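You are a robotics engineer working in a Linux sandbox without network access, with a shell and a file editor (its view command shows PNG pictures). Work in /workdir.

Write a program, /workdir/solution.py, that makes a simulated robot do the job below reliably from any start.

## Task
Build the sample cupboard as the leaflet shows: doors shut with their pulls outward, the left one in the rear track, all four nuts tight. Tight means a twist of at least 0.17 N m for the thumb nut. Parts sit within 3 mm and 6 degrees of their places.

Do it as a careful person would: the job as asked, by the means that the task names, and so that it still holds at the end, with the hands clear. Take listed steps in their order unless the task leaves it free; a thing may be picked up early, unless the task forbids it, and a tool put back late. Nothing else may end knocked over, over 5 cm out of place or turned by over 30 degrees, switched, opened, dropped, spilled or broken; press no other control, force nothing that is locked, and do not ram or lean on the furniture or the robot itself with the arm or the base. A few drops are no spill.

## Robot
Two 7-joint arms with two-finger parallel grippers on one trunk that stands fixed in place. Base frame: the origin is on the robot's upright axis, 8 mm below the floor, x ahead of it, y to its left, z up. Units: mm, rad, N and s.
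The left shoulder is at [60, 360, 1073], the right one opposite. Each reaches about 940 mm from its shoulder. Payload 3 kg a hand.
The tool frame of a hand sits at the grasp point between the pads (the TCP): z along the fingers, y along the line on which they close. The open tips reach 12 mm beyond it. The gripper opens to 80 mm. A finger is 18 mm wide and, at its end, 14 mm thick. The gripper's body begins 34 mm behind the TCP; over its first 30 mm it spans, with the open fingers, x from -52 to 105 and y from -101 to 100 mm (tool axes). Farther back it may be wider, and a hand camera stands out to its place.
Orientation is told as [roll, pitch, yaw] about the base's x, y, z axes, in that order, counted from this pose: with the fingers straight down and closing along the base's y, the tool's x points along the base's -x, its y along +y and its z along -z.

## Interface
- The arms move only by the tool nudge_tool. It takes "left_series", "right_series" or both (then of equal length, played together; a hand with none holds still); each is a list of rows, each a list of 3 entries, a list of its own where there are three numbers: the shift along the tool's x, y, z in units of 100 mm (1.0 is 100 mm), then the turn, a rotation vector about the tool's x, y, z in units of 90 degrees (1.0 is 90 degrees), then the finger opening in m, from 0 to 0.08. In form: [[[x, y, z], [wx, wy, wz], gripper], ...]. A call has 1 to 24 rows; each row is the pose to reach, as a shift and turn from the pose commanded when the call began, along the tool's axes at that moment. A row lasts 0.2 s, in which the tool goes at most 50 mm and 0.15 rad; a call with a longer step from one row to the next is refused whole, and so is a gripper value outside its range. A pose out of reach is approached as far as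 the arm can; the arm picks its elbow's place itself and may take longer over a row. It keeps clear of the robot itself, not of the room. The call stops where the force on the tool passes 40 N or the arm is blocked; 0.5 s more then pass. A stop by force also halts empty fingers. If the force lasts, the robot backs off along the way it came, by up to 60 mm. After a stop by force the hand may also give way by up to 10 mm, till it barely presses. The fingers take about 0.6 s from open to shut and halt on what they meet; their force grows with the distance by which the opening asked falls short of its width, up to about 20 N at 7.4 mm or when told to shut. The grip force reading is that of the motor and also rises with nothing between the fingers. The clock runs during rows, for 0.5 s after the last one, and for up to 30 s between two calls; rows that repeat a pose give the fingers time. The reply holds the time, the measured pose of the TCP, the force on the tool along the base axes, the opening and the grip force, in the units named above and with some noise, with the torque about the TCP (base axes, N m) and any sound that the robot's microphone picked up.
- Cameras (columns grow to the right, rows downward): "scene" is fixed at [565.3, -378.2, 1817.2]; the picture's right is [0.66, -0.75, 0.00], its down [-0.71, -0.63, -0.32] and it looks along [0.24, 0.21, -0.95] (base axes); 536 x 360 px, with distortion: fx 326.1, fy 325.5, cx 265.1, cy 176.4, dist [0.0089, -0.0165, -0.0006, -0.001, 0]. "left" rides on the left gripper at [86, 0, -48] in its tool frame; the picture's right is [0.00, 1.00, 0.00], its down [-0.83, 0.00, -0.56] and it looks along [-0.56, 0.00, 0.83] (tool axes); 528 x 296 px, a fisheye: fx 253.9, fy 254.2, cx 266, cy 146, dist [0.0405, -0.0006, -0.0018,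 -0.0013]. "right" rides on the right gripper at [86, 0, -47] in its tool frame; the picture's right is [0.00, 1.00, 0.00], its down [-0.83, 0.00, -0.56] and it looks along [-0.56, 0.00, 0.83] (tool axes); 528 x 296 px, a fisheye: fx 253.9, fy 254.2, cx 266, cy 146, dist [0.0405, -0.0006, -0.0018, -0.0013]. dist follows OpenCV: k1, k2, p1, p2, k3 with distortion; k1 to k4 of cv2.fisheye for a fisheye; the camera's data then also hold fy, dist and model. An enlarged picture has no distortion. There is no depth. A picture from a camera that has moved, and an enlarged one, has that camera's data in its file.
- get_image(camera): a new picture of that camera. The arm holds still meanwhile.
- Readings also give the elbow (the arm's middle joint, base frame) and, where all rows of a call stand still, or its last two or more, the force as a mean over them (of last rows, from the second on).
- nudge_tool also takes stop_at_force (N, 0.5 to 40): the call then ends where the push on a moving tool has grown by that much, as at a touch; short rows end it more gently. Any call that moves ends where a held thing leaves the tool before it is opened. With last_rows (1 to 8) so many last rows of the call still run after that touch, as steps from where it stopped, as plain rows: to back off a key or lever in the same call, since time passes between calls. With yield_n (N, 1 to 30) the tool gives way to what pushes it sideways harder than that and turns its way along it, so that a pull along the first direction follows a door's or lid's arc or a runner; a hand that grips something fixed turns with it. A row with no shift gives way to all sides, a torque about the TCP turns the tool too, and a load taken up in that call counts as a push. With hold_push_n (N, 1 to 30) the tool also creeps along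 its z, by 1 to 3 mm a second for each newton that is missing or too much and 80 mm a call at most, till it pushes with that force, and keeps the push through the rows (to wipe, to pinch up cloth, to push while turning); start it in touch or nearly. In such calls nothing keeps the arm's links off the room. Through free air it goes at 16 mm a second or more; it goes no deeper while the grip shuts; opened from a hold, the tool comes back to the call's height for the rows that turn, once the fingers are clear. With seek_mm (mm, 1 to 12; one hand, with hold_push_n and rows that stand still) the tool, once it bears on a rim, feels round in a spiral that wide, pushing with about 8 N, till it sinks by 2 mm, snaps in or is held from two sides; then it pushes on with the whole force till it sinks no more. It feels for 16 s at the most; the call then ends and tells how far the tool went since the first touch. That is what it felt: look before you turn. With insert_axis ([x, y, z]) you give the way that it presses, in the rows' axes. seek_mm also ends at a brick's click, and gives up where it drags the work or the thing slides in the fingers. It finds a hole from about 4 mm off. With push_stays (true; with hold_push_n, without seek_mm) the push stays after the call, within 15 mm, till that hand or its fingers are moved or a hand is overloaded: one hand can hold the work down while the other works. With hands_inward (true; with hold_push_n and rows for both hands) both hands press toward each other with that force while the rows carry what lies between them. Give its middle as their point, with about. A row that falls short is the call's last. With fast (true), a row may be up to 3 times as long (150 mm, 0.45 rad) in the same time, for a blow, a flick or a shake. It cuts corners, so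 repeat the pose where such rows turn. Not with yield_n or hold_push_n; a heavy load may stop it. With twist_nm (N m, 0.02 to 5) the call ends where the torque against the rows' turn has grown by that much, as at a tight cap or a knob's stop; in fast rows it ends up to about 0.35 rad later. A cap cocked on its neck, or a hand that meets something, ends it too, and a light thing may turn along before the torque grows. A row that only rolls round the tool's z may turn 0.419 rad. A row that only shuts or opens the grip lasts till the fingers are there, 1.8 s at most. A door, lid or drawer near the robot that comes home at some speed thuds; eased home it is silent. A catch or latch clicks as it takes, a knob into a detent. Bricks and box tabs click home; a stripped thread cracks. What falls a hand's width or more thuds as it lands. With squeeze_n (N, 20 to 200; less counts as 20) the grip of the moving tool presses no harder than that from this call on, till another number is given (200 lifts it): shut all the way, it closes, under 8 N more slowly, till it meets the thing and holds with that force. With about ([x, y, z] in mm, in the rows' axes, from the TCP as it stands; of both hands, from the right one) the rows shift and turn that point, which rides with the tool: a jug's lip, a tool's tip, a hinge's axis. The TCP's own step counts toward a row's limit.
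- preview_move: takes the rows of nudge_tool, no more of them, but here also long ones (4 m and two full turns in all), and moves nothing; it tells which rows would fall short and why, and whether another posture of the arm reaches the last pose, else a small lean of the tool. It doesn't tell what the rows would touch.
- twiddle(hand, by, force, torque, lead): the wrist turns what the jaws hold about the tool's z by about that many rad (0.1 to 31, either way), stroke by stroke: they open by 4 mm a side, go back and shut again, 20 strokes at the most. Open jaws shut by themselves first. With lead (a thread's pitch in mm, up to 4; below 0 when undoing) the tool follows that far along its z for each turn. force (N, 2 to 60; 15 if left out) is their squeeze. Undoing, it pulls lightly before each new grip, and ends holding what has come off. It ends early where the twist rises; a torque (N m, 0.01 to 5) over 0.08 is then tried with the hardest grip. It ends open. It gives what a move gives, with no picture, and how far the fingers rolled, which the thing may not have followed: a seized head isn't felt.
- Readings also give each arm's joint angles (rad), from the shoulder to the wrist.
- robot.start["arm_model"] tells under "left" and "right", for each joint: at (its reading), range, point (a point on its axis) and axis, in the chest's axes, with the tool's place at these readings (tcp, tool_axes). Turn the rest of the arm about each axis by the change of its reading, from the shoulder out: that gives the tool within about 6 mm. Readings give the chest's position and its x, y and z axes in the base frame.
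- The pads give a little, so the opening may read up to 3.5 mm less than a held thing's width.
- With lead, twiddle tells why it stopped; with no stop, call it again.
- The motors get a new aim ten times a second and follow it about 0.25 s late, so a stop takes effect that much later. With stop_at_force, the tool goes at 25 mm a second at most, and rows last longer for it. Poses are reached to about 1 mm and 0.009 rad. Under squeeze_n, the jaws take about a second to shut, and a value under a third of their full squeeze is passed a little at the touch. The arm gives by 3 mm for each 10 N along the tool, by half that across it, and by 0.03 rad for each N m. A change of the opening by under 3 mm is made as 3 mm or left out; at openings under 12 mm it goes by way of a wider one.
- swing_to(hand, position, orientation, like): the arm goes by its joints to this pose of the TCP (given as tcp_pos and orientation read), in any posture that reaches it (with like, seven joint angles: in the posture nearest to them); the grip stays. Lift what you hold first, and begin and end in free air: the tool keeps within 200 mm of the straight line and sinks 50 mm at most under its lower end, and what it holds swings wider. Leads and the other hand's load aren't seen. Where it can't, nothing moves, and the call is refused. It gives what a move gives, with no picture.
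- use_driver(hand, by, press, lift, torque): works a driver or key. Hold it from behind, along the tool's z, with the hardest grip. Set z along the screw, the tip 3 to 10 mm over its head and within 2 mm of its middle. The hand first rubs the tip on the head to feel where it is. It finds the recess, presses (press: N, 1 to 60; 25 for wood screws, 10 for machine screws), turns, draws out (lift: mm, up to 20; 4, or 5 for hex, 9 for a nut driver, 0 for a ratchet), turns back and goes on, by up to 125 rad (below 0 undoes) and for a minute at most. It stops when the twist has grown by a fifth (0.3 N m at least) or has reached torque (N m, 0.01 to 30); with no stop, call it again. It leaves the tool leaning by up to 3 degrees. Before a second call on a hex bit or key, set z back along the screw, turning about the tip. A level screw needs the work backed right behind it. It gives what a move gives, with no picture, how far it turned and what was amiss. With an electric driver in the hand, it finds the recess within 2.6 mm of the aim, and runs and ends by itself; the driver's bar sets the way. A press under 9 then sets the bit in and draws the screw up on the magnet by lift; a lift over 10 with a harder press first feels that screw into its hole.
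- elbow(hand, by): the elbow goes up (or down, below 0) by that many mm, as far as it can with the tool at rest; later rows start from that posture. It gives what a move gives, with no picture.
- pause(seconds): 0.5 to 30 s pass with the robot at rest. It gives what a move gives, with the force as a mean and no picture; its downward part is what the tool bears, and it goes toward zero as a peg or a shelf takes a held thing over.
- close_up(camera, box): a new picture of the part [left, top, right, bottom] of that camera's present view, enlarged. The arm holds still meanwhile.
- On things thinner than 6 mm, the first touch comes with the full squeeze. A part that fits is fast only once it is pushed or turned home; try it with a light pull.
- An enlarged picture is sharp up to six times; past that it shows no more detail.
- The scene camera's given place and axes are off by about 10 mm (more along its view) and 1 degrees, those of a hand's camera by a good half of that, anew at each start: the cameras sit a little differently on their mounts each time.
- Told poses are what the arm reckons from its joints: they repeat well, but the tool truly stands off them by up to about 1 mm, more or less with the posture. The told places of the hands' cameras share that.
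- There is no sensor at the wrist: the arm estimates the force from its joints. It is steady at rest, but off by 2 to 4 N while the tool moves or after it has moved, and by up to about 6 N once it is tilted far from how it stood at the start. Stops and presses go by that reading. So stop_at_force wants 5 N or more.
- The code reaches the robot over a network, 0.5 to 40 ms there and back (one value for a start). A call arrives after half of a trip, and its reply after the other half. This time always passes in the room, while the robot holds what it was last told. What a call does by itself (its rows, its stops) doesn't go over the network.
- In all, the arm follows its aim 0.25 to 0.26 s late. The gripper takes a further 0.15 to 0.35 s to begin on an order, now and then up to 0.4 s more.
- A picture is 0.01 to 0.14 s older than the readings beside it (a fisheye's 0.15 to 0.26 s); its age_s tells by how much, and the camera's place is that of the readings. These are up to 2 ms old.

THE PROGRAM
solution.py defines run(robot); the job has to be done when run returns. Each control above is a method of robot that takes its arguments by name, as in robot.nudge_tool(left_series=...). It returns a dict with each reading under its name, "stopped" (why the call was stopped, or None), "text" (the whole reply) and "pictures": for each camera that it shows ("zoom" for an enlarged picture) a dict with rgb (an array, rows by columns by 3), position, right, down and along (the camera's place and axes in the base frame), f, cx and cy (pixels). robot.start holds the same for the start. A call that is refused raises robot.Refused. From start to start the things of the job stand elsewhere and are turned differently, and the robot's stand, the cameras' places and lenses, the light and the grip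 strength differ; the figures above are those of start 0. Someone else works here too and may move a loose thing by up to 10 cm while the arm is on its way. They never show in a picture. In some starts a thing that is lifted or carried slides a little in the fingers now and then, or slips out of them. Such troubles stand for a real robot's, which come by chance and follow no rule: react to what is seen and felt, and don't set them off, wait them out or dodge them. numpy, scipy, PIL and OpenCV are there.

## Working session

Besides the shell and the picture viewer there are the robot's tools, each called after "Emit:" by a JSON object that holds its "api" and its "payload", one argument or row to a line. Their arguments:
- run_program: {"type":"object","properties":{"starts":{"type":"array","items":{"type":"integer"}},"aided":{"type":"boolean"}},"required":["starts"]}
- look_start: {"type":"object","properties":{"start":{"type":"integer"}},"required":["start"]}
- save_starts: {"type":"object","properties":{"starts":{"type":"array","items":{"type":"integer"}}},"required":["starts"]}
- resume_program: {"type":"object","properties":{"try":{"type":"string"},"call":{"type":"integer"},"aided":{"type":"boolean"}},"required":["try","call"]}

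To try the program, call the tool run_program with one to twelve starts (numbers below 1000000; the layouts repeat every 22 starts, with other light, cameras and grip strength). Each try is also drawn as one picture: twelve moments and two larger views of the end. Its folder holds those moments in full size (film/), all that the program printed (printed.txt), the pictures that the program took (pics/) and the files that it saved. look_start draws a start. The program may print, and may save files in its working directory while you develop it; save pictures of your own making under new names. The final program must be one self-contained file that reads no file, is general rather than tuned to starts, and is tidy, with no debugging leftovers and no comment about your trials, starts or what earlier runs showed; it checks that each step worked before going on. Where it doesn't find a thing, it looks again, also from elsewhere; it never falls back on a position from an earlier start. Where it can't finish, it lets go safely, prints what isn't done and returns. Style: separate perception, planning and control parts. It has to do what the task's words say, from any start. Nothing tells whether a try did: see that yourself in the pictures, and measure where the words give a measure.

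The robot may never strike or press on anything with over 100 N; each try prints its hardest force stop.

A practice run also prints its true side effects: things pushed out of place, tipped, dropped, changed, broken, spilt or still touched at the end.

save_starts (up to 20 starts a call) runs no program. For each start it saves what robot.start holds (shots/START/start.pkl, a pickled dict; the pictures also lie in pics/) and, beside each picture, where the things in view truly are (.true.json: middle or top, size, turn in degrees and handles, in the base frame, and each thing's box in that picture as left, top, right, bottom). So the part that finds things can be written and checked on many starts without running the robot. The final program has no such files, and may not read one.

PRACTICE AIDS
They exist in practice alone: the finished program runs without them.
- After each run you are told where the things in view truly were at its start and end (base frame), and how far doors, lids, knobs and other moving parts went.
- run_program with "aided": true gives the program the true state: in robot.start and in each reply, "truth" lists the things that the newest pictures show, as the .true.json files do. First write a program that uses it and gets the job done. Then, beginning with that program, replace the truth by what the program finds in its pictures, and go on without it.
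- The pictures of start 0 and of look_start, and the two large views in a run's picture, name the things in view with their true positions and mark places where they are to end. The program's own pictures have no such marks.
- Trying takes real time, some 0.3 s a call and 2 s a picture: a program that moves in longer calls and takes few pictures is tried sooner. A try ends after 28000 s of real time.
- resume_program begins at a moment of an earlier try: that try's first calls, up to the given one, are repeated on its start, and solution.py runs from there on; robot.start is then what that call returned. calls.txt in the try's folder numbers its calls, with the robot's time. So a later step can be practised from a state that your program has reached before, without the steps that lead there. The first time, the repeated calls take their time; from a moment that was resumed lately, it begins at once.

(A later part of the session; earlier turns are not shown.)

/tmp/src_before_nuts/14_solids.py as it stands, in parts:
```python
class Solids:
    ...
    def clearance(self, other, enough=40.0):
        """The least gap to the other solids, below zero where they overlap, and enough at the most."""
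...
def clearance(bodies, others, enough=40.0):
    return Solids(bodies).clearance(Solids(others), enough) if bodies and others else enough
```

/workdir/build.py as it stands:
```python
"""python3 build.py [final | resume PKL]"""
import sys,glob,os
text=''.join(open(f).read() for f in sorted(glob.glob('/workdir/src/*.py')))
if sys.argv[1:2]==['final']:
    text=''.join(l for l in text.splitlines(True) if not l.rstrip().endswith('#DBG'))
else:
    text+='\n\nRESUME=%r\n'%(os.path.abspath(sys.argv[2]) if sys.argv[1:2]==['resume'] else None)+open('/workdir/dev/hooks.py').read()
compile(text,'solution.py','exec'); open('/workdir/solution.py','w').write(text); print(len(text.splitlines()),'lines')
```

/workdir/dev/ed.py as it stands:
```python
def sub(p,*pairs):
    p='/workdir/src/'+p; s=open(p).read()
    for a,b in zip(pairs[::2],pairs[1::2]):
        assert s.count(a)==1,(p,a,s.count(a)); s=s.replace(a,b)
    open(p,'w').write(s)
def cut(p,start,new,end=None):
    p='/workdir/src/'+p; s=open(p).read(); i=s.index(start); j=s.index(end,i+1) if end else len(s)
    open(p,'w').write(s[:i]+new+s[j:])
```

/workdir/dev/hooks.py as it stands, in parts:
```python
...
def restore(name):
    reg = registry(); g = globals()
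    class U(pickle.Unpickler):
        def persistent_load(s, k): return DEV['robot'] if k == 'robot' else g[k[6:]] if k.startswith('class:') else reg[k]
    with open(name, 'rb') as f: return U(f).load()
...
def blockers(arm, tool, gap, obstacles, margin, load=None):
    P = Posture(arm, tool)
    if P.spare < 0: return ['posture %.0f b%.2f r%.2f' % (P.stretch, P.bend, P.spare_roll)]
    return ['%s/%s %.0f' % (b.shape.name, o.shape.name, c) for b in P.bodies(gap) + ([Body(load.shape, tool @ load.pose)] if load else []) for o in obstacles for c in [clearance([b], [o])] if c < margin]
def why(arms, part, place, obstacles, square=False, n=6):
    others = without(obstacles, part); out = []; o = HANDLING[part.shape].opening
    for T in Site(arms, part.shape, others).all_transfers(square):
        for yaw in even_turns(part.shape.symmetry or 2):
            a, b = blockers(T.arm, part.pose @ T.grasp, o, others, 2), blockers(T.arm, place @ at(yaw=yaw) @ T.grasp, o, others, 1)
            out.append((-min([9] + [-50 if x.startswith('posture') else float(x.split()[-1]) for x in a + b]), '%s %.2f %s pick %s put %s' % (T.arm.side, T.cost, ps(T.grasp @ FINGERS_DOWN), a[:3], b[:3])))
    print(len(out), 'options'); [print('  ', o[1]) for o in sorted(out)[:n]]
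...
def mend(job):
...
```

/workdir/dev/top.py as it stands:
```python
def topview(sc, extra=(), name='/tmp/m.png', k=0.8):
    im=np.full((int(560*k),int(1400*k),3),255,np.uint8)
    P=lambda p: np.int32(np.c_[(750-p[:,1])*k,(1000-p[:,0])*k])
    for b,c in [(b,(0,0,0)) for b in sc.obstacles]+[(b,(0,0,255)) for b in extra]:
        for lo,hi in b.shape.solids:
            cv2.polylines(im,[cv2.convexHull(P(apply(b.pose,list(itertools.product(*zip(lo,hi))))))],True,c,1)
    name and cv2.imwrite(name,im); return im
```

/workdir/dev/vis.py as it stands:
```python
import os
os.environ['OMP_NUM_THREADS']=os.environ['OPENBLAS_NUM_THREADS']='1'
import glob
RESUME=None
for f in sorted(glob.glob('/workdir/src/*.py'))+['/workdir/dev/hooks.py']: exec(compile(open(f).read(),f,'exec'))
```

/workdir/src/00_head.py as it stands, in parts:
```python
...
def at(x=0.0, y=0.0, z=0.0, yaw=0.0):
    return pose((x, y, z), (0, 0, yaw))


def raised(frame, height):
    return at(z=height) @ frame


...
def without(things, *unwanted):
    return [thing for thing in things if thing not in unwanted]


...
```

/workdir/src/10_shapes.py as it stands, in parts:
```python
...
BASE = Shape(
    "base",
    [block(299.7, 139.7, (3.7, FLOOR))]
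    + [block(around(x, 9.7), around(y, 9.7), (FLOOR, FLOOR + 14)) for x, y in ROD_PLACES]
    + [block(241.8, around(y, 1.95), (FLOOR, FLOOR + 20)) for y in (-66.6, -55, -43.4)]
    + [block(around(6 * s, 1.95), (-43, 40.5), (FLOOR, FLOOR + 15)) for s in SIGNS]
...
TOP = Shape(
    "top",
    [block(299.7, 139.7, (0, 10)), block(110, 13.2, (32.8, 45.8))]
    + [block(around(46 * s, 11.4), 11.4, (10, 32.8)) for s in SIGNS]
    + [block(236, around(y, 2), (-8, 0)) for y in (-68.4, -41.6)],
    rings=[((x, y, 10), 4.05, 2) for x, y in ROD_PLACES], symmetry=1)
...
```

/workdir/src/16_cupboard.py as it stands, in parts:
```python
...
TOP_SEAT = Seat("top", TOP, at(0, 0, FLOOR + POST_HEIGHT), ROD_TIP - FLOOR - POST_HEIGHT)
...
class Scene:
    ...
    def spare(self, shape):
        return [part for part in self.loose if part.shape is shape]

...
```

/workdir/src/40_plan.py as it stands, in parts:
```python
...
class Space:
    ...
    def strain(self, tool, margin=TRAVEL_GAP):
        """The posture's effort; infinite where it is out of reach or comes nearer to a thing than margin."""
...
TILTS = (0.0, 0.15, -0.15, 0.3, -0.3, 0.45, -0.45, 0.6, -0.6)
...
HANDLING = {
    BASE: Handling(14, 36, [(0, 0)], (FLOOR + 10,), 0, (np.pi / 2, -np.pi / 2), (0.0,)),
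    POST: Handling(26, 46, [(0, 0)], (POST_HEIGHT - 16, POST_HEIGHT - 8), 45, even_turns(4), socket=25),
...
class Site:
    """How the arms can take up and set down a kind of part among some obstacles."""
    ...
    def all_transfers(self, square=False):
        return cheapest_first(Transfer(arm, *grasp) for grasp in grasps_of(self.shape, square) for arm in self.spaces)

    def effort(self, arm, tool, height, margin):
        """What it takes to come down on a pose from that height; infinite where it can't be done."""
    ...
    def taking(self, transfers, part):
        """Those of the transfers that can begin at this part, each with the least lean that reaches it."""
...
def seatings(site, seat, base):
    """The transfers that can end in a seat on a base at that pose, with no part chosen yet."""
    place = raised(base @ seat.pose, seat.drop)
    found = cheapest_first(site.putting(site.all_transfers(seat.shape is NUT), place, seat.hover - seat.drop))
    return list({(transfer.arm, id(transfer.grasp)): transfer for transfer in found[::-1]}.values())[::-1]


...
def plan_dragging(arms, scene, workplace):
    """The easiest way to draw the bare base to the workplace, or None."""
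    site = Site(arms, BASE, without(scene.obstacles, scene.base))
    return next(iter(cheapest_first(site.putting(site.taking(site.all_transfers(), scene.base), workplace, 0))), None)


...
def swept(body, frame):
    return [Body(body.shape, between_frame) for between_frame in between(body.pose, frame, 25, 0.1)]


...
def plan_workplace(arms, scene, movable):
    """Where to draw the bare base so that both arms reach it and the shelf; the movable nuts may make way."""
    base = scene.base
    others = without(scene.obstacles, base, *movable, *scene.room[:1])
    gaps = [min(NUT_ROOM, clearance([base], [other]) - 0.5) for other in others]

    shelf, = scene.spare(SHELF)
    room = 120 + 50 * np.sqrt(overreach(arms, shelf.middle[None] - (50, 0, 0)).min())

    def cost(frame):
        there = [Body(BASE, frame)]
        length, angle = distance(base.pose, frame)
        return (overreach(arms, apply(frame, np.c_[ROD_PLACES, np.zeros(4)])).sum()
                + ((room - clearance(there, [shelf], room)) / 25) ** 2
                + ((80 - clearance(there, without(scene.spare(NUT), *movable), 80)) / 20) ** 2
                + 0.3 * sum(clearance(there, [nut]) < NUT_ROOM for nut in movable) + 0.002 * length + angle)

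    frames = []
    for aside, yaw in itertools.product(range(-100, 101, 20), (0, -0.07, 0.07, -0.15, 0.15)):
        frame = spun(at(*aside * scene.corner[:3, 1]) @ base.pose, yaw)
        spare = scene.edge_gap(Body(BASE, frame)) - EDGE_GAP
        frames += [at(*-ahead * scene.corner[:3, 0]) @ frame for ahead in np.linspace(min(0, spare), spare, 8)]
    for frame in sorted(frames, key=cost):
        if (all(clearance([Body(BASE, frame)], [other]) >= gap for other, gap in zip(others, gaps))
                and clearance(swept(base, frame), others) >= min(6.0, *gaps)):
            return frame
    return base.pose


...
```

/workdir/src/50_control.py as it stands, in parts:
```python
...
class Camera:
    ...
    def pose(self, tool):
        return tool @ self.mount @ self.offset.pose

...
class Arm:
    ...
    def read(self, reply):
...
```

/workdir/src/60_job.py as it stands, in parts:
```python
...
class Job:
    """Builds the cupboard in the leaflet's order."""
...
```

View /tmp/m.png

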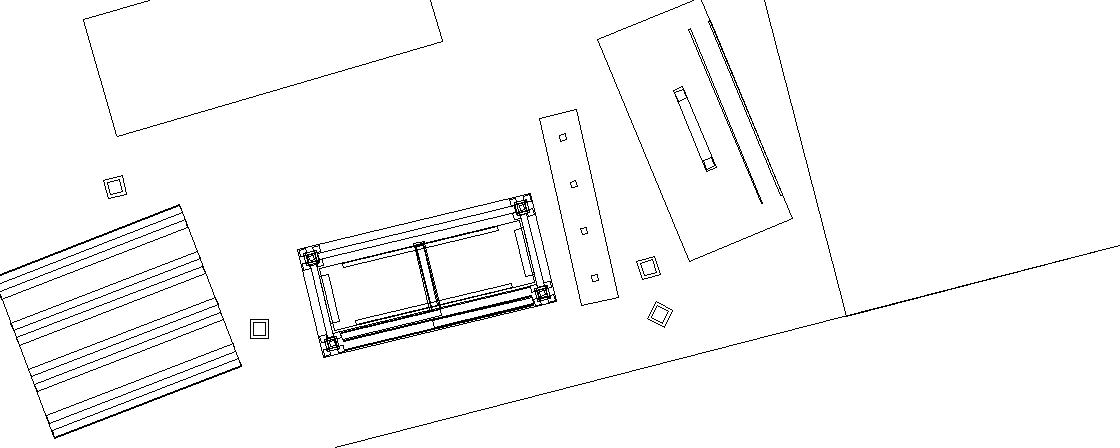

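```bash
cd /workdir && timeout 300 python3 dev/rehearse.py -v 121 2>&1 | grep -E "aside|workplace|take (base|top)|TROUBLE" | cut -c1-200 | head -12; dev/d 018_start143 "aside|workplace|take (base|top)"; python3 - <<'E'
exec(open('/workdir/dev/vis.py').read()); exec(open('/workdir/dev/top.py').read())
job=restore('/tmp/F121.pkl')['job']; sc=job.scene; top,=sc.spare(TOP)
why(job.arms[1:],top,raised(sc.base.pose@TOP_SEAT.pose,0),sc.obstacles,n=30)
site=Site(job.arms,TOP,sc.obstacles); print([(t.arm.side,round(t.cost,1)) for t in seatings(site,TOP_SEAT,sc.base.pose) if t.arm.side=='right'])
E
```

```text
6 aside (539.2 145.4 746.4|0.000 -0.000 y0.00) (606.9 -75.3 746.4|0.000 0.000 y-27.49)
13 aside (537.3 66.0 746.3|-0.000 -0.000 y0.00) (665.0 -60.3 746.4|0.000 0.000 y107.51)
25 aside (497.6 280.4 746.3|-0.000 -0.000 y-0.00) (738.0 330.2 746.4|0.000 0.000 y13.50)
25 workplace (655.5 216.1 746.7|0.000 0.000 y-76.50) (554.3 210.7 746.7|0.000 0.000 y-76.50)
31 aside (849.1 271.0 746.4|-0.001 -0.000 y-73.34) (830.9 354.1 746.4|0.000 0.000 y-76.50)
46 aside (738.0 330.2 746.4|0.000 0.000 y13.50) (766.1 605.9 746.4|0.000 0.000 y13.50)
67 TROUBLE no arm can bring the top to its place advance>fill>plan
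67 TROUBLE no arm can bring the top to its place advance>fill>plan
67 TROUBLE no arm can bring the top to its place advance>fill>plan
67 TROUBLE no arm can bring the top to its place advance>fill>plan
68 TROUBLE no arm can bring the top to its place advance>fill>plan
68 TROUBLE no arm can bring the top to its place advance>fill>plan
81 aside (537.8 144.4 746.5|0.000 -0.000 y0.00) (614.0 -74.9 746.5|0.000 0.000 y-27.45)
99 aside (536.6 64.9 746.3|-0.000 -0.000 y-0.00) (672.0 -59.7 746.5|0.000 0.000 y107.55)
116 aside (497.0 278.9 746.4|-0.000 0.000 y0.00) (723.1 408.5 746.5|0.000 0.000 y152.55)
140 workplace (655.8 215.5 746.4|0.000 0.000 y-76.46) (564.9 212.4 746.4|0.000 0.000 y-72.45)
150 take base left 0.36 (0.0 0.0 27.5|0.000 0.000 y90.00)
681 take top right 1.19 (0.7 -0.0 41.7|0.296 -0.000 y180.00)
961 aside (587.8 424.3 746.5|-0.000 -0.000 y-0.00) (713.6 445.0 746.5|0.000 0.000 y-73.88)
30 options
   right 0.00 (0.0 0.0 37.5|0.000 0.000 y0.00) pick ['posture 730 b1.26 r2.17'] put ['posture 743 b1.44 r-0.03']
   right 0.00 (0.0 0.0 37.5|0.000 0.000 y180.00) pick ['posture 730 b1.26 r0.41'] put ['posture 743 b1.44 r2.61']
   right 0.14 (-0.4 0.0 37.5|-0.149 0.000 y0.00) pick [] put ['posture 760 b1.53 r-0.07']
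   right 0.14 (-0.4 0.0 37.5|-0.149 0.000 y180.00) pick [] put ['posture 760 b1.53 r2.65']
   right 0.14 (0.4 -0.0 37.5|0.149 -0.000 y180.00) pick ['posture 761 b1.43 r0.42'] put ['posture 727 b1.36 r2.56']
   right 0.14 (0.4 0.0 37.5|0.149 0.000 y0.00) pick ['posture 761 b1.43 r2.16'] put ['posture 727 b1.36 r0.03']
   right 0.24 (0.0 0.0 41.5|0.000 0.000 y0.00) pick ['posture 730 b1.27 r2.17'] put ['posture 744 b1.45 r-0.03']
   right 0.24 (0.0 0.0 41.5|0.000 0.000 y180.00) pick ['posture 730 b1.27 r0.41'] put ['posture 744 b1.45 r2.61']
   right 0.38 (-0.4 0.0 41.5|-0.149 0.000 y0.00) pick [] put ['posture 761 b1.53 r-0.07']
   right 0.38 (-0.4 0.0 41.5|-0.149 0.000 y180.00) pick [] put ['posture 761 b1.53 r2.65']
   right 0.38 (0.4 -0.0 41.5|0.149 -0.000 y180.00) pick ['posture 761 b1.44 r0.42'] put ['posture 728 b1.37 r2.56']
   right 0.38 (0.4 0.0 41.5|0.149 0.000 y0.00) pick ['posture 761 b1.44 r2.16'] put ['posture 728 b1.37 r0.03']
   right 0.42 (-0.7 0.0 37.4|-0.296 0.000 y0.00) pick [] put ['posture 778 b1.62 r-0.10']
   right 0.42 (-0.7 0.0 37.4|-0.296 0.000 y180.00) pick [] put ['posture 778 b1.62 r2.68']
   right 0.42 (0.7 -0.0 37.4|0.296 -0.000 y180.00) pick ['posture 794 b1.59 r0.42'] put []
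   right 0.42 (0.7 0.0 37.4|0.296 0.000 y0.00) pick ['posture 794 b1.59 r2.16'] put ['posture 713 b1.18 r0.12']
   right 0.66 (-0.7 0.0 41.4|-0.296 0.000 y0.00) pick [] put ['posture 778 b1.62 r-0.10']
   right 0.66 (-0.7 0.0 41.4|-0.296 0.000 y180.00) pick [] put ['posture 778 b1.62 r2.68']
   right 0.66 (0.7 -0.0 41.4|0.296 -0.000 y180.00) pick ['posture 794 b1.60 r0.42'] put []
   right 0.66 (0.7 0.0 41.4|0.296 0.000 y0.00) pick ['posture 794 b1.60 r2.16'] put ['posture 713 b1.18 r0.12']
   right 0.83 (-1.1 0.0 37.3|-0.435 0.000 y180.00) pick [] put ['posture 796 b1.71 r2.70']
   right 0.83 (1.1 0.0 37.3|0.435 0.000 y0.00) pick ['posture 828 b1.74 r2.16'] put []
   right 1.07 (-1.1 0.0 41.3|-0.435 0.000 y0.00) pick [] put ['posture 796 b1.71 r-0.12']
   right 1.07 (-1.1 0.0 41.3|-0.435 0.000 y180.00) pick [] put ['posture 796 b1.71 r2.70']
   right 1.07 (1.1 -0.0 41.3|0.435 -0.000 y180.00) pick ['posture 828 b1.75 r0.43'] put []
   right 1.07 (1.1 0.0 41.3|0.435 0.000 y0.00) pick ['posture 828 b1.75 r2.16'] put []
   right 1.38 (-1.4 0.0 37.1|-0.565 0.000 y180.00) pick ['posture 643 b0.10 r0.31'] put ['posture 814 b1.80 r2.71']
   right 1.38 (1.4 0.0 37.1|0.565 0.000 y0.00) pick ['posture 862 b1.89 r2.16'] put []
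   right 1.62 (-1.4 0.0 41.1|-0.565 0.000 y180.00) pick ['posture 643 b0.11 r0.30'] put ['posture 814 b1.80 r2.71']
   right 1.62 (1.4 0.0 41.1|0.565 0.000 y0.00) pick ['posture 862 b1.90 r2.16'] put []
[('right', np.float64(2.6)), ('right', np.float64(2.9)), ('right', np.float64(3.2))]
```

```bash
cd /workdir && python3 - <<'E'
exec(open('/workdir/dev/vis.py').read()); exec(open('/workdir/dev/top.py').read())
scene,link=restore('/tmp/S121.pkl'); job=Job(link,scene); mend(job); sc=scene
wp=at(554.3,210.7,746.7,np.radians(-76.5))
print(plan_dragging(job.arms,sc,wp))
why(job.arms,sc.base,wp,sc.obstacles,n=8)
site = Site(job.arms, BASE, without(scene.obstacles, scene.base))
T=list(site.taking(site.all_transfers(), scene.base)); print(len(T))
for t in T: print(t.arm.side, site.effort(t.arm,wp@t.grasp,0,1.0), [site.spaces[t.arm].strain(raised(wp@t.grasp,l),1.0) for l in (0,15,35)],[blockers(t.arm,raised(wp@t.grasp,l),36,site.obstacles,1) for l in (0,15,35)])
E
```

```text
None
4 options
   left 0.00 (0.0 0.0 27.5|0.000 0.000 y-90.00) pick [] put []
   left 0.00 (0.0 0.0 27.5|0.000 0.000 y90.00) pick [] put []
   right 0.00 (0.0 0.0 27.5|0.000 0.000 y-90.00) pick ['posture 746 b1.24 r1.04'] put []
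   right 0.00 (0.0 0.0 27.5|0.000 0.000 y90.00) pick ['posture 746 b1.24 r1.54'] put []
2
left 0.2793426704817574 [np.float64(0.25305196745364905), np.float64(0.22319795562076644), np.float64(0.18169247432400604)] [[], [], []]
left 0.2895931174973365 [np.float64(0.25305196745364905), np.float64(0.22319795562076644), np.float64(0.18169247432400604)] [[], [], []]
```

```bash
cd /workdir && python3 - <<'E'
exec(open('/workdir/dev/ed.py').read())
sub('40_plan.py','(np.pi / 2, -np.pi / 2), (0.0,)),','(np.pi / 2, -np.pi / 2), TILTS[:3]),',
'''                and clearance(swept(base, frame), others) >= min(6.0, *gaps)):
''','''                and clearance(swept(base, frame), others) >= min(6.0, *gaps) and plan_dragging(arms, scene, frame)):
''')
E
timeout 400 python3 dev/rehearse.py -v 121 2>&1 | grep -E "aside|workplace|take (base|top)|TROUBLE" | cut -c1-200 | head -12; dev/d 024_start141 "TROUBLE|SLIP|found|take shelf|take lipped|aside" | head -20; ls runs/024_start141/film
```

```text
7 aside (539.2 145.4 746.4|0.000 -0.000 y0.00) (606.9 -75.3 746.4|0.000 0.000 y-27.49)
14 aside (537.3 66.0 746.3|-0.000 -0.000 y0.00) (665.0 -60.3 746.4|0.000 0.000 y107.51)
27 aside (497.6 280.4 746.3|-0.000 -0.000 y-0.00) (738.0 330.2 746.4|0.000 0.000 y13.50)
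28 workplace (655.5 216.1 746.7|0.000 0.000 y-76.50) (554.3 210.7 746.7|0.000 0.000 y-76.50)
28 take base left 0.24 (0.0 0.4 27.5|0.000 0.149 y90.00) 0
72 take top right 2.27 (-0.4 0.0 37.5|-0.149 0.000 y180.00) 0
90 aside (588.6 425.7 746.4|-0.000 -0.000 y-0.00) (706.1 453.8 746.4|0.000 0.000 y-76.50)
81 aside (584.2 50.4 730.2|-0.000 -0.000 y-0.00) (620.2 246.4 730.3|0.000 0.000 y39.81)
103 aside (602.9 -167.1 730.3|0.000 -0.000 y0.00) (604.7 -333.9 730.3|0.000 0.000 y84.81)
122 aside (610.6 -102.0 730.3|0.000 -0.000 y0.00) (664.6 -338.0 730.3|0.000 0.000 y84.81)
139 aside (603.1 -7.3 730.2|-0.000 -0.000 y-0.00) (724.4 -342.0 730.3|0.000 0.000 y-5.19)
177 aside (901.0 -88.1 729.9|-0.001 0.001 y-94.82) (848.5 -109.9 730.3|0.000 0.000 y-95.27)
177 take shelf right 3.98 (45.0 -37.2 24.4|-0.000 -0.276 y180.00) 4
559 take shelf right 1.36 (20.0 -36.5 20.5|0.000 0.000 y180.00) 0
577 SLIP (723.6 -71.1 942.7|-0.002 -0.002 y-95.49) (848.9 -110.6 729.4|0.003 -0.002 y-95.26) stopped in row 8 (right hand): the held thing left the tool; the commanded po
577 TROUBLE the shelf slipped out of the fingers advance>fill>insert>present>go><genexpr>>try_to_go>travel>follow><genexpr>>_drive
581 take shelf right 1.4 (20.0 -36.5 20.5|0.000 0.000 y180.00) 0
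585 TROUBLE the shelf isn't where it was advance>fill>insert>take>grasp>measure
593 found shelf (848.9 -110.6 729.4|0.003 -0.002 y-95.26) (772.0 -85.8 729.7|0.003 -0.001 y-95.98)
593 TROUBLE no arm can bring the shelf to its place advance>fill>plan
597 TROUBLE no arm can bring the shelf to its place advance>fill>plan
601 TROUBLE no arm can bring the shelf to its place advance>fill>plan
00_0s.png
01_38s.png
02_66s.png
03_107s.png
04_155s.png
05_196s.png
06_287s.png
07_361s.png
08_496s.png
09_682s.png
10_757s.png
11_874s.png
```

```bash
cd /workdir && ls dev/special.py 2>/dev/null; python3 build.py
```

```text
2798 lines
```

Emit:
{"api": "run_program", "payload": {
  "starts": [155,157,158,159,160,161,162,163,164,165],
  "aided": true
}}

```text
start 155: the program ran to its end; ended at 838 s after 606 calls; force stops 0; side effects: none; picture: runs/030_start155/film.png
truly, at the start (base frame, mm): cupboard base middle [700.0, -54.0, 823.0], turned -91.0 degrees; corner post middle [563.0, -280.0, 815.0], turned -98.0 degrees; corner post middle [623.0, -288.0, 815.0], turned -98.0 degrees; corner post middle [682.0, -296.0, 815.0], turned -98.0 degrees; corner post middle [741.0, -305.0, 815.0], turned -98.0 degrees; back panel middle [815.0, 253.0, 812.0], turned -94.0 degrees; side panel middle [679.0, 183.0, 812.0], turned -94.0 degrees; sliding door middle [696.0, 324.0, 810.0], turned -94.0 degrees; side panel middle [741.0, 179.0, 812.0], turned -94.0 degrees; sliding door middle [758.0, 320.0, 810.0], turned -94.0 degrees; divider panel middle [627.0, 238.0, 781.0], turned -94.0 degrees; lipped shelf middle [843.0, -48.0, 750.0], turned -95.0 degrees; cupboard top middle [675.0, -460.0, 771.0], turned 157.0 degrees; thumb nut middle [569.0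, 112.0, 746.0], turned 36.0 degrees; thumb nut middle [575.0, -45.0, 746.0], turned -94.0 degrees; thumb nut middle [541.0, -112.0, 746.0], turned 177.0 degrees
truly, at the end (base frame, mm): cupboard base middle [590.0, -45.0, 823.0], turned -95.0 degrees; corner post middle [523.0, -174.0, 819.0], turned -6.0 degrees; corner post middle [632.0, -185.0, 819.0], turned -95.0 degrees; corner post middle [548.0, 95.0, 819.0], turned -6.0 degrees; corner post middle [658.0, 84.0, 819.0], turned -4.0 degrees; back panel middle [645.0, -50.0, 819.0], turned -96.0 degrees; side panel middle [602.0, 83.0, 819.0], turned -5.0 degrees; sliding door middle [696.0, 324.0, 810.0], turned -94.0 degrees; side panel middle [578.0, -173.0, 819.0], turned 174.0 degrees; sliding door middle [758.0, 320.0, 810.0], turned -94.0 degrees; divider panel middle [598.0, -45.0, 800.0], turned 175.0 degrees; lipped shelf middle [843.0, -48.0, 750.0], turned -95.0 degrees; cupboard top middle [675.0, -460.0, 771.0], turned 157.0 degrees; thumb nut middle [810.0, -308.0, 746.0], turned 91.0 degrees; thumb nut middle [805.0, -252.0, 746.0], turned -9.0 degrees; thumb nut middle [839.0, -396.0, 746.0], turned -53.0 degrees
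Stopped, as no arm can bring the divider to its place. Not done: divider, shelf, left door, right door, top, rear left nut, rear right nut, front left nut, front right nut.

start 157: the program ran to its end; ended at 1962 s after 1326 calls; force stops 2, the hardest at 40 N; side effects: none; picture: runs/030_start157/film.png
truly, at the start (base frame, mm): cupboard base middle [697.0, 224.0, 815.0], turned -74.0 degrees; corner post middle [659.0, 13.0, 808.0], turned -76.0 degrees; corner post middle [717.0, 28.0, 808.0], turned -76.0 degrees; corner post middle [775.0, 42.0, 808.0], turned -76.0 degrees; corner post middle [834.0, 56.0, 808.0], turned -76.0 degrees; back panel middle [705.0, 606.0, 805.0], turned -82.0 degrees; side panel middle [586.0, 509.0, 805.0], turned -82.0 degrees; sliding door middle [574.0, 651.0, 803.0], turned -82.0 degrees; side panel middle [648.0, 517.0, 805.0], turned -82.0 degrees; sliding door middle [635.0, 659.0, 803.0], turned -82.0 degrees; divider panel middle [524.0, 551.0, 774.0], turned -82.0 degrees; lipped shelf middle [844.0, 310.0, 743.0], turned -73.0 degrees; cupboard top middle [811.0, -122.0, 764.0], turned 176.0 degrees; thumb nut middle [524.0, 369.0, 739.0], turned 6.0 degrees; thumb nut middle [594.0, 408.0, 739.0], turned -50.0 degrees; thumb nut middle [558.0, 255.0, 739.0], turned 66.0 degrees
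truly, at the end (base frame, mm): cupboard base middle [580.0, 203.0, 815.0], turned -77.0 degrees; corner post middle [664.0, 84.0, 812.0], turned -78.0 degrees; corner post middle [496.0, 322.0, 812.0], turned -167.0 degrees; corner post middle [604.0, 347.0, 812.0], turned 13.0 degrees; corner post middle [558.0, 59.0, 812.0], turned 13.0 degrees; back panel middle [634.0, 216.0, 812.0], turned -77.0 degrees; side panel middle [610.0, 77.0, 812.0], turned -167.0 degrees; sliding door middle [534.0, 133.0, 812.0], turned 103.0 degrees; side panel middle [551.0, 329.0, 812.0], turned 13.0 degrees; sliding door middle [519.0, 248.0, 812.0], turned -77.0 degrees; divider panel middle [579.0, 203.0, 781.0], turned -167.0 degrees; lipped shelf middle [580.0, 204.0, 828.0], turned -77.0 degrees; cupboard top middle [580.0, 203.0, 896.0], turned -77.0 degrees; thumb nut middle [603.0, 347.0, 895.0], turned 127.0 degrees; thumb nut middle [557.0, 59.0, 895.0], turned -154.0 degrees; thumb nut middle [496.0, 322.0, 895.0], turned 3.0 degrees
The cupboard is built.

start 158: the program ran to its end; ended at 1996 s after 1344 calls; force stops 0; side effects: none; picture: runs/030_start158/film.png
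truly, at the start (base frame, mm): cupboard base middle [593.0, -25.0, 831.0], turned -99.0 degrees; corner post middle [540.0, -276.0, 823.0], turned -96.0 degrees; corner post middle [600.0, -282.0, 823.0], turned -96.0 degrees; corner post middle [659.0, -288.0, 823.0], turned -96.0 degrees; corner post middle [719.0, -295.0, 823.0], turned -96.0 degrees; back panel middle [826.0, 248.0, 820.0], turned -103.0 degrees; side panel middle [681.0, 200.0, 820.0], turned -103.0 degrees; sliding door middle [720.0, 337.0, 818.0], turned -103.0 degrees; side panel middle [741.0, 186.0, 820.0], turned -103.0 degrees; sliding door middle [780.0, 323.0, 818.0], turned -103.0 degrees; divider panel middle [638.0, 262.0, 789.0], turned -103.0 degrees; lipped shelf middle [747.0, -78.0, 758.0], turned -109.0 degrees; cupboard top middle [564.0, -409.0, 779.0], turned 173.0 degrees; thumb nut middle [487.0, 155.0, 754.0], turned 82.0 degrees; thumb nut middle [486.0, 4.0, 754.0], turned -20.0 degrees; thumb nut middle [462.0, -140.0, 754.0], turned 84.0 degrees
truly, at the end (base frame, mm): cupboard base middle [507.0, -8.0, 831.0], turned -103.0 degrees; corner post middle [530.0, -152.0, 827.0], turned -102.0 degrees; corner post middle [423.0, -128.0, 827.0], turned -12.0 degrees; corner post middle [591.0, 111.0, 827.0], turned -15.0 degrees; corner post middle [484.0, 136.0, 827.0], turned -13.0 degrees; back panel middle [560.0, -21.0, 827.0], turned -103.0 degrees; side panel middle [477.0, -133.0, 827.0], turned 167.0 degrees; sliding door middle [472.0, 58.0, 827.0], turned -103.0 degrees; side panel middle [536.0, 118.0, 827.0], turned -13.0 degrees; sliding door middle [435.0, -51.0, 827.0], turned 77.0 degrees; divider panel middle [507.0, -8.0, 796.0], turned 167.0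 degrees; lipped shelf middle [507.0, -8.0, 843.0], turned -103.0 degrees; cupboard top middle [507.0, -9.0, 911.0], turned -103.0 degrees; thumb nut middle [484.0, 136.0, 910.0], turned 37.0 degrees; thumb nut middle [530.0, -152.0, 910.0], turned -104.0 degrees; thumb nut middle [423.0, -127.0, 910.0], turned 46.0 degrees
The cupboard is built.

start 159: the program ran to its end; ended at 2006 s after 1331 calls; force stops 1, the hardest at 40 N; side effects: none; picture: runs/030_start159/film.png
truly, at the start (base frame, mm): cupboard base middle [577.0, -193.0, 816.0], turned -102.0 degrees; corner post middle [400.0, -384.0, 809.0], turned -101.0 degrees; corner post middle [459.0, -396.0, 809.0], turned -101.0 degrees; corner post middle [517.0, -408.0, 809.0], turned -101.0 degrees; corner post middle [576.0, -420.0, 809.0], turned -101.0 degrees; back panel middle [743.0, 140.0, 805.0], turned -88.0 degrees; side panel middle [616.0, 56.0, 805.0], turned -88.0 degrees; sliding door middle [617.0, 198.0, 804.0], turned -88.0 degrees; side panel middle [678.0, 58.0, 805.0], turned -88.0 degrees; sliding door middle [679.0, 200.0, 804.0], turned -88.0 degrees; divider panel middle [558.0, 105.0, 775.0], turned -88.0 degrees; lipped shelf middle [721.0, -264.0, 744.0], turned -110.0 degrees; cupboard top middle [497.0, -563.0, 765.0], turned 170.0 degrees; thumb nut middle [484.0, -64.0, 740.0], turned 52.0 degrees; thumb nut middle [485.0, -125.0, 740.0], turned -92.0 degrees; thumb nut middle [429.0, -192.0, 740.0], turned -162.0 degrees
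truly, at the end (base frame, mm): cupboard base middle [570.0, -194.0, 816.0], turned -101.0 degrees; corner post middle [542.0, -51.0, 813.0], turned -12.0 degrees; corner post middle [650.0, -73.0, 813.0], turned -101.0 degrees; corner post middle [490.0, -316.0, 813.0], turned -101.0 degrees; corner post middle [597.0, -337.0, 813.0], turned -100.0 degrees; back panel middle [623.0, -205.0, 812.0], turned -101.0 degrees; side panel middle [594.0, -68.0, 812.0], turned -11.0 degrees; sliding door middle [532.0, -129.0, 813.0], turned -101.0 degrees; side panel middle [544.0, -320.0, 812.0], turned 168.0 degrees; sliding door middle [499.0, -238.0, 813.0], turned 79.0 degrees; divider panel middle [568.0, -194.0, 782.0], turned 169.0 degrees; lipped shelf middle [570.0, -194.0, 828.0], turned -101.0 degrees; cupboard top middle [570.0, -194.0, 897.0], turned -101.0 degrees; thumb nut middle [542.0, -51.0, 896.0], turned 110.0 degrees; thumb nut middle [490.0, -316.0, 896.0], turned 152.0 degrees; thumb nut middle [598.0, -337.0, 896.0], turned 122.0 degrees
The cupboard is built.

start 160: the program ran to its end; ended at 2085 s after 1348 calls; force stops 1, the hardest at 44 N; side effects: none; picture: runs/030_start160/film.png
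truly, at the start (base frame, mm): cupboard base middle [607.0, 161.0, 834.0], turned -81.0 degrees; corner post middle [569.0, -92.0, 826.0], turned -90.0 degrees; corner post middle [629.0, -92.0, 826.0], turned -90.0 degrees; corner post middle [689.0, -92.0, 826.0], turned -90.0 degrees; corner post middle [749.0, -92.0, 826.0], turned -90.0 degrees; back panel middle [695.0, 475.0, 823.0], turned -86.0 degrees; side panel middle [571.0, 385.0, 823.0], turned -86.0 degrees; sliding door middle [566.0, 527.0, 821.0], turned -86.0 degrees; side panel middle [633.0, 390.0, 823.0], turned -86.0 degrees; sliding door middle [628.0, 532.0, 821.0], turned -86.0 degrees; divider panel middle [511.0, 431.0, 792.0], turned -86.0 degrees; lipped shelf middle [738.0, 156.0, 761.0], turned -82.0 degrees; cupboard top middle [729.0, -235.0, 782.0], turned -165.0 degrees; thumb nut middle [446.0, 233.0, 757.0], turned 169.0 degrees; thumb nut middle [466.0, 184.0, 757.0], turned -20.0 degrees; thumb nut middle [419.0, 168.0, 757.0], turned -85.0 degrees
truly, at the end (base frame, mm): cupboard base middle [487.0, 126.0, 834.0], turned -81.0 degrees; corner post middle [562.0, 1.0, 830.0], turned -81.0 degrees; corner post middle [413.0, 251.0, 830.0], turned -172.0 degrees; corner post middle [521.0, 268.0, 830.0], turned 8.0 degrees; corner post middle [453.0, -15.0, 830.0], turned -81.0 degrees; back panel middle [541.0, 134.0, 830.0], turned -81.0 degrees; side panel middle [507.0, -1.0, 830.0], turned -172.0 degrees; sliding door middle [436.0, 61.0, 830.0], turned 99.0 degrees; side panel middle [468.0, 254.0, 830.0], turned 9.0 degrees; sliding door middle [430.0, 174.0, 830.0], turned -81.0 degrees; divider panel middle [487.0, 126.0, 799.0], turned -171.0 degrees; lipped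 shelf middle [486.0, 128.0, 846.0], turned -81.0 degrees; cupboard top middle [488.0, 126.0, 914.0], turned -81.0 degrees; thumb nut middle [454.0, -16.0, 913.0], turned 110.0 degrees; thumb nut middle [562.0, 1.0, 913.0], turned -78.0 degrees; thumb nut middle [521.0, 268.0, 913.0], turned -142.0 degrees
The cupboard is built.

start 161: the program ran to its end; ended at 1959 s after 1320 calls; force stops 2, the hardest at 40 N; side effects: none; picture: runs/030_start161/film.png
truly, at the start (base frame, mm): cupboard base middle [627.0, 83.0, 827.0], turned -77.0 degrees; corner post middle [585.0, -166.0, 819.0], turned -71.0 degrees; corner post middle [642.0, -146.0, 819.0], turned -71.0 degrees; corner post middle [699.0, -126.0, 819.0], turned -71.0 degrees; corner post middle [755.0, -107.0, 819.0], turned -71.0 degrees; back panel middle [592.0, 455.0, 816.0], turned -62.0 degrees; side panel middle [515.0, 323.0, 816.0], turned -62.0 degrees; sliding door middle [453.0, 451.0, 814.0], turned -62.0 degrees; side panel middle [570.0, 352.0, 816.0], turned -62.0 degrees; sliding door middle [508.0, 480.0, 814.0], turned -62.0 degrees; divider panel middle [442.0, 340.0, 785.0], turned -62.0 degrees; lipped shelf middle [753.0, 129.0, 754.0], turned -80.0 degrees; cupboard top middle [711.0, -289.0, 775.0], turned -173.0 degrees; thumb nut middle [485.0, 212.0, 750.0], turned 128.0 degrees; thumb nut middle [477.0, 150.0, 750.0], turned -124.0 degrees; thumb nut middle [496.0, 92.0, 750.0], turned 72.0 degrees
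truly, at the end (base frame, mm): cupboard base middle [625.0, 84.0, 827.0], turned -76.0 degrees; corner post middle [539.0, 202.0, 823.0], turned 14.0 degrees; corner post middle [711.0, -34.0, 823.0], turned -76.0 degrees; corner post middle [646.0, 228.0, 823.0], turned 14.0 degrees; corner post middle [604.0, -60.0, 823.0], turned -77.0 degrees; back panel middle [679.0, 98.0, 823.0], turned -76.0 degrees; side panel middle [656.0, -41.0, 823.0], turned -166.0 degrees; sliding door middle [580.0, 13.0, 823.0], turned 104.0 degrees; side panel middle [594.0, 210.0, 823.0], turned 14.0 degrees; sliding door middle [564.0, 127.0, 823.0], turned -76.0 degrees; divider panel middle [624.0, 84.0, 792.0], turned -166.0 degrees; lipped shelf middle [625.0, 85.0, 839.0], turned 104.0 degrees; cupboard top middle [625.0, 84.0, 907.0], turned -76.0 degrees; thumb nut middle [604.0, -60.0, 906.0], turned -95.0 degrees; thumb nut middle [711.0, -34.0, 906.0], turned -38.0 degrees; thumb nut middle [540.0, 202.0, 906.0], turned 67.0 degrees
The cupboard is built.

start 162: the program ran to its end; ended at 2060 s after 1344 calls; force stops 0; side effects: none; picture: runs/030_start162/film.png
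truly, at the start (base frame, mm): cupboard base middle [725.0, 74.0, 817.0], turned -86.0 degrees; corner post middle [653.0, -151.0, 809.0], turned -85.0 degrees; corner post middle [713.0, -146.0, 809.0], turned -85.0 degrees; corner post middle [772.0, -141.0, 809.0], turned -85.0 degrees; corner post middle [832.0, -135.0, 809.0], turned -85.0 degrees; back panel middle [860.0, 422.0, 806.0], turned -95.0 degrees; side panel middle [724.0, 353.0, 806.0], turned -95.0 degrees; sliding door middle [742.0, 494.0, 804.0], turned -95.0 degrees; side panel middle [786.0, 348.0, 806.0], turned -95.0 degrees; sliding door middle [804.0, 489.0, 804.0], turned -95.0 degrees; divider panel middle [672.0, 408.0, 775.0], turned -95.0 degrees; lipped shelf middle [857.0, 120.0, 744.0], turned -86.0 degrees; cupboard top middle [759.0, -263.0, 765.0], turned -177.0 degrees; thumb nut middle [596.0, 240.0, 740.0], turned -115.0 degrees; thumb nut middle [611.0, 133.0, 740.0], turned -79.0 degrees; thumb nut middle [556.0, 61.0, 740.0], turned 10.0 degrees
truly, at the end (base frame, mm): cupboard base middle [605.0, 71.0, 817.0], turned -85.0 degrees; corner post middle [647.0, 210.0, 813.0], turned 5.0 degrees; corner post middle [672.0, -59.0, 813.0], turned -87.0 degrees; corner post middle [538.0, 201.0, 813.0], turned 5.0 degrees; corner post middle [562.0, -68.0, 813.0], turned -174.0 degrees; back panel middle [660.0, 76.0, 813.0], turned -85.0 degrees; side panel middle [617.0, -57.0, 813.0], turned -175.0 degrees; sliding door middle [550.0, 123.0, 813.0], turned -85.0 degrees; side panel middle [593.0, 199.0, 813.0], turned 5.0 degrees; sliding door middle [549.0, 8.0, 813.0], turned 95.0 degrees; divider panel middle [604.0, 71.0, 782.0], turned -175.0 degrees; lipped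 shelf middle [605.0, 69.0, 829.0], turned -85.0 degrees; cupboard top middle [605.0, 71.0, 897.0], turned -85.0 degrees; thumb nut middle [647.0, 210.0, 896.0], turned -170.0 degrees; thumb nut middle [562.0, -69.0, 896.0], turned 173.0 degrees; thumb nut middle [538.0, 200.0, 896.0], turned -15.0 degrees
The cupboard is built.

start 163: the program ran to its end; ended at 1951 s after 1320 calls; force stops 0; side effects: none; picture: runs/030_start163/film.png
truly, at the start (base frame, mm): cupboard base middle [740.0, -52.0, 815.0], turned -99.0 degrees; corner post middle [625.0, -262.0, 808.0], turned -97.0 degrees; corner post middle [684.0, -269.0, 808.0], turned -97.0 degrees; corner post middle [744.0, -277.0, 808.0], turned -97.0 degrees; corner post middle [803.0, -285.0, 808.0], turned -97.0 degrees; back panel middle [901.0, 294.0, 804.0], turned -86.0 degrees; side panel middle [777.0, 205.0, 804.0], turned -86.0 degrees; sliding door middle [773.0, 347.0, 803.0], turned -86.0 degrees; side panel middle [839.0, 210.0, 804.0], turned -86.0 degrees; sliding door middle [835.0, 352.0, 803.0], turned -86.0 degrees; divider panel middle [718.0, 251.0, 774.0], turned -86.0 degrees; lipped shelf middle [903.0, -89.0, 743.0], turned -95.0 degrees; cupboard top middle [731.0, -468.0, 764.0], turned -178.0 degrees; thumb nut middle [586.0, 51.0, 739.0], turned -34.0 degrees; thumb nut middle [604.0, -7.0, 739.0], turned 101.0 degrees; thumb nut middle [612.0, -102.0, 739.0], turned -83.0 degrees
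truly, at the end (base frame, mm): cupboard base middle [645.0, -22.0, 815.0], turned -96.0 degrees; corner post middle [685.0, -162.0, 812.0], turned -7.0 degrees; corner post middle [576.0, -150.0, 812.0], turned -95.0 degrees; corner post middle [714.0, 106.0, 812.0], turned 84.0 degrees; corner post middle [604.0, 118.0, 812.0], turned -97.0 degrees; back panel middle [700.0, -27.0, 811.0], turned -96.0 degrees; side panel middle [631.0, -151.0, 811.0], turned 174.0 degrees; sliding door middle [602.0, 40.0, 812.0], turned -96.0 degrees; side panel middle [659.0, 106.0, 811.0], turned -6.0 degrees; sliding door middle [578.0, -71.0, 812.0], turned 84.0 degrees; divider panel middle [644.0, -23.0, 781.0], turned 174.0 degrees; lipped shelf middle [646.0, -23.0, 827.0], turned -96.0 degrees; cupboard top middle [644.0, -22.0, 896.0], turned -96.0 degrees; thumb nut middle [714.0, 106.0, 895.0], turned -56.0 degrees; thumb nut middle [604.0, 118.0, 895.0], turned -87.0 degrees; thumb nut middle [685.0, -163.0, 895.0], turned -29.0 degrees
The cupboard is built.

start 164: the program ran to its end; ended at 2200 s after 1505 calls; force stops 5, the hardest at 40 N; side effects: none; picture: runs/030_start164/film.png
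truly, at the start (base frame, mm): cupboard base middle [660.0, 159.0, 833.0], turned -81.0 degrees; corner post middle [681.0, -71.0, 826.0], turned -76.0 degrees; corner post middle [739.0, -56.0, 826.0], turned -76.0 degrees; corner post middle [797.0, -42.0, 826.0], turned -76.0 degrees; corner post middle [855.0, -27.0, 826.0], turned -76.0 degrees; back panel middle [735.0, 506.0, 822.0], turned -74.0 degrees; side panel middle [632.0, 392.0, 822.0], turned -74.0 degrees; sliding door middle [598.0, 530.0, 821.0], turned -74.0 degrees; side panel middle [692.0, 410.0, 822.0], turned -74.0 degrees; sliding door middle [658.0, 548.0, 821.0], turned -74.0 degrees; divider panel middle [565.0, 424.0, 792.0], turned -74.0 degrees; lipped shelf middle [802.0, 153.0, 761.0], turned -76.0 degrees; cupboard top middle [760.0, -257.0, 782.0], turned -161.0 degrees; thumb nut middle [465.0, 333.0, 757.0], turned -164.0 degrees; thumb nut middle [523.0, 104.0, 757.0], turned 81.0 degrees; thumb nut middle [564.0, 50.0, 757.0], turned -92.0 degrees
truly, at the end (base frame, mm): cupboard base middle [545.0, 117.0, 833.0], turned -79.0 degrees; corner post middle [465.0, 239.0, 830.0], turned -169.0 degrees; corner post middle [573.0, 260.0, 830.0], turned 10.0 degrees; corner post middle [625.0, -4.0, 830.0], turned 11.0 degrees; corner post middle [517.0, -26.0, 830.0], turned 11.0 degrees; back panel middle [599.0, 128.0, 829.0], turned -79.0 degrees; side panel middle [520.0, 244.0, 829.0], turned 11.0 degrees; sliding door middle [486.0, 165.0, 830.0], turned -79.0 degrees; side panel middle [570.0, -9.0, 829.0], turned -169.0 degrees; sliding door middle [497.0, 50.0, 830.0], turned 101.0 degrees; divider panel middle [546.0, 117.0, 799.0], turned -169.0 degrees; lipped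 shelf middle [547.0, 116.0, 845.0], turned -79.0 degrees; cupboard top middle [544.0, 118.0, 914.0], turned -79.0 degrees; thumb nut middle [574.0, 260.0, 913.0], turned -30.0 degrees; thumb nut middle [517.0, -26.0, 913.0], turned 66.0 degrees; thumb nut middle [625.0, -5.0, 913.0], turned -57.0 degrees
The cupboard is built.

start 165: the program ran to its end; ended at 1839 s after 1262 calls; force stops 2, the hardest at 40 N; side effects: none; picture: runs/030_start165/film.png
truly, at the start (base frame, mm): cupboard base middle [655.0, 217.0, 831.0], turned -76.0 degrees; corner post middle [651.0, 6.0, 823.0], turned -77.0 degrees; corner post middle [710.0, 20.0, 823.0], turned -77.0 degrees; corner post middle [768.0, 33.0, 823.0], turned -77.0 degrees; corner post middle [827.0, 46.0, 823.0], turned -77.0 degrees; back panel middle [685.0, 636.0, 820.0], turned -69.0 degrees; side panel middle [592.0, 515.0, 820.0], turned -69.0 degrees; sliding door middle [547.0, 649.0, 818.0], turned -69.0 degrees; side panel middle [650.0, 537.0, 820.0], turned -69.0 degrees; sliding door middle [604.0, 672.0, 818.0], turned -69.0 degrees; divider panel middle [522.0, 541.0, 789.0], turned -69.0 degrees; lipped shelf middle [849.0, 270.0, 758.0], turned -73.0 degrees; cupboard top middle [838.0, -119.0, 779.0], turned -157.0 degrees; thumb nut middle [588.0, 426.0, 754.0], turned -103.0 degrees; thumb nut middle [497.0, 281.0, 754.0], turned -37.0 degrees; thumb nut middle [539.0, 145.0, 754.0], turned 23.0 degrees
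truly, at the end (base frame, mm): cupboard base middle [583.0, 214.0, 831.0], turned -77.0 degrees; corner post middle [499.0, 333.0, 827.0], turned 13.0 degrees; corner post middle [667.0, 94.0, 827.0], turned -76.0 degrees; corner post middle [606.0, 357.0, 827.0], turned 13.0 degrees; corner post middle [560.0, 70.0, 827.0], turned 14.0 degrees; back panel middle [636.0, 226.0, 827.0], turned -77.0 degrees; side panel middle [553.0, 339.0, 827.0], turned 13.0 degrees; sliding door middle [523.0, 257.0, 827.0], turned -77.0 degrees; side panel middle [611.0, 88.0, 827.0], turned -167.0 degrees; sliding door middle [537.0, 144.0, 827.0], turned 103.0 degrees; divider panel middle [582.0, 214.0, 796.0], turned -167.0 degrees; lipped shelf middle [582.0, 215.0, 843.0], turned -78.0 degrees; cupboard top middle [583.0, 213.0, 911.0], turned -77.0 degrees; thumb nut middle [606.0, 358.0, 910.0], turned 166.0 degrees; thumb nut middle [667.0, 95.0, 910.0], turned -36.0 degrees; thumb nut middle [499.0, 333.0, 910.0], turned 14.0 degrees
The cupboard is built.
```

```bash
cd /workdir; for s in 155 157 158 159 160 161 162 163 164 165; do echo "-- $s"; W=170 dev/d 030_start$s "TROUBLE|SLIP|SHORT|found" | head -14; done; W=150 dev/d 030_start155 | sed -n '/== divider/,$p' | head -40
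```

```text
-- 155
130 SLIP (811.4 -313.0 926.9|-0.002 0.000 y81.93) (566.6 111.8 738.8|-0.000 -0.000 y0.00)
130 TROUBLE the thumb nut slipped out of the fingers advance>make_room>put_aside>shift>set_down>go_over>go><genexpr>>try_to_go>travel>follow><genexpr>>_drive>check_hold
146 found thumb nut (811.4 -313.0 738.8|-0.000 -0.000 y0.00) (809.5 -308.9 739.2|0.000 -0.000 y0.00)
533 SLIP (589.5 -44.4 918.9|-0.001 -0.001 y174.61) (626.8 237.5 746.9|0.006 0.000 y-94.43)
555 TROUBLE the divider isn't in the cupboard advance>finish>check
576 found divider (588.8 -44.7 753.6|-0.000 -0.000 y174.65) (643.8 -157.9 753.6|0.000 -0.000 y-92.69)
576 TROUBLE no arm can bring the divider to its place advance>fill>plan
580 TROUBLE no arm can bring the divider to its place advance>fill>plan
584 TROUBLE no arm can bring the divider to its place advance>fill>plan
588 TROUBLE no arm can bring the divider to its place advance>fill>plan
592 TROUBLE no arm can bring the divider to its place advance>fill>plan
596 TROUBLE no arm can bring the divider to its place advance>fill>plan
600 TROUBLE no arm can bring the divider to its place advance>fill>plan
-- 157
-- 158
-- 159
-- 160
142 TROUBLE the thumb nut isn't where it was advance>make_room>put_aside>shift>take>grasp>measure
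161 found thumb nut (466.7 184.0 750.1|0.000 -0.000 y0.00) (450.6 256.2 750.5|0.000 -0.000 y0.00)
210 TROUBLE the left hand can't rise advance>make_room>draw_base>let_go>rise
-- 161
-- 162
-- 163
483 SLIP (811.9 208.1 773.6|-0.004 -0.002 y-85.60) (812.5 207.6 739.6|-0.004 0.000 y-85.73)
483 TROUBLE the side panel slipped out of the fingers advance>fill>insert>take>move>follow><genexpr>>_drive>check_hold
495 found side panel (775.2 284.6 730.9|-0.000 0.002 y-85.37) (775.3 285.0 731.1|-0.000 0.001 y-85.85)
-- 164
176 SLIP (802.0 152.3 788.0|0.004 0.005 y-76.28) (802.0 152.7 747.9|0.004 0.000 y-76.23)
176 TROUBLE the shelf slipped out of the fingers advance>make_room>put_aside>shift>take>move>follow><genexpr>>_drive>check_hold
184 found shelf (802.0 152.7 747.9|0.004 0.000 y-76.23) (795.4 151.9 748.3|-0.003 0.000 y103.08)
199 TROUBLE the fingers met something over the base advance>make_room>draw_base>grasp
217 TROUBLE the fingers met something over the base advance>make_room>draw_base>grasp
520 TROUBLE lower
-- 165
499 == divider
499 take divider left 0.77 (20.0 0.0 44.5|0.000 0.000 y180.00) 0
499 swivel right 2 20 20
503 swivel left 5 13 13
512 measured divider 0.85 [-0.15 -0.33 -0.16 -6.69 -0.33 -3.9]
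516 gripped 7.9 [0.4 0.8 0.]
517 lifted 7.9 [-0.1 -0.4 -2.2]
522 station right 60 1.0 9
527 station right 135 1.7 8
531 tracked 0.84 [0.04 -0.21 -0.79 -3.1 -0.05 -0.97]
531 adjusted 0.85 0.86 [0.02 0.62 0.31 -1.48 -0.38 0.7]
531 held [0.2 0.01 0.1 0.04 2.56 -2.11]
531 facing False
533 SLIP (589.5 -44.4 918.9|-0.001 -0.001 y174.61) (626.8 237.5 746.9|0.006 0.000 y-94.43)
538 tracked 0.79 [0.02 -0.4 0.31 0.18 0.31 -0.34]
538 inspected 0.28 [-0.36 -0.94 3.27 1.77 -12.78 -15.78]
544 station left 330 2.1 23
547 swivel left 3 13 13
552 station left 240 2.0 22
555 tracked 0.76 [0.18 -0.01 -0.04 -1.88 0.29 0.5]
555 inspected 0.29 [-7.16 1.41 11.55 -9.58 2.38 -84.75]
555 TROUBLE the divider isn't in the cupboard advance>finish>check
567 station right 180 1.8 22
569 candidate divider (771.5 67.0 753.5|0.000 0.000 y-6.30) 0.45
569 candidate divider (756.5 68.6 753.4|0.000 0.000 y175.71) 0.45
569 candidate divider (519.0 -33.0 753.6|-0.000 0.000 y85.26) 0.0
569 candidate divider (675.5 -205.7 753.6|-0.000 -0.000 y-118.74) 0.36
569 candidate divider (804.6 0.2 753.8|-0.000 0.000 y-95.30) 0.41
569 candidate divider (662.4 -233.9 753.5|-0.000 -0.000 y-129.95) 0.36
569 candidate divider (785.7 66.0 753.6|0.000 -0.000 y177.80) 0.43
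569 candidate divider (729.0 69.8 753.7|-0.000 0.000 y177.31) 0.41
571 swivel right 3 1 1
574 station right 90 2.1 21
576 candidate divider (606.4 -192.8 753.5|-0.000 -0.000 y-5.01) 0.53
576 candidate divider (643.8 -157.9 753.6|0.000 -0.000 y-92.69) 0.65
576 candidate divider (593.9 -191.4 753.6|-0.000 0.000 y174.57) 0.57
576 candidate divider (465.0 -150.0 753.6|-0.000 -0.000 y161.05) 0.0
576 candidate divider (627.5 -119.3 753.6|0.001 0.000 y-112.43) 0.51
576 candidate divider (636.0 -81.0 753.6|0.000 -0.000 y-94.74) 0.0
576 candidate divider (663.0 198.0 753.6|0.000 -0.000 y-94.74) 0.0
```

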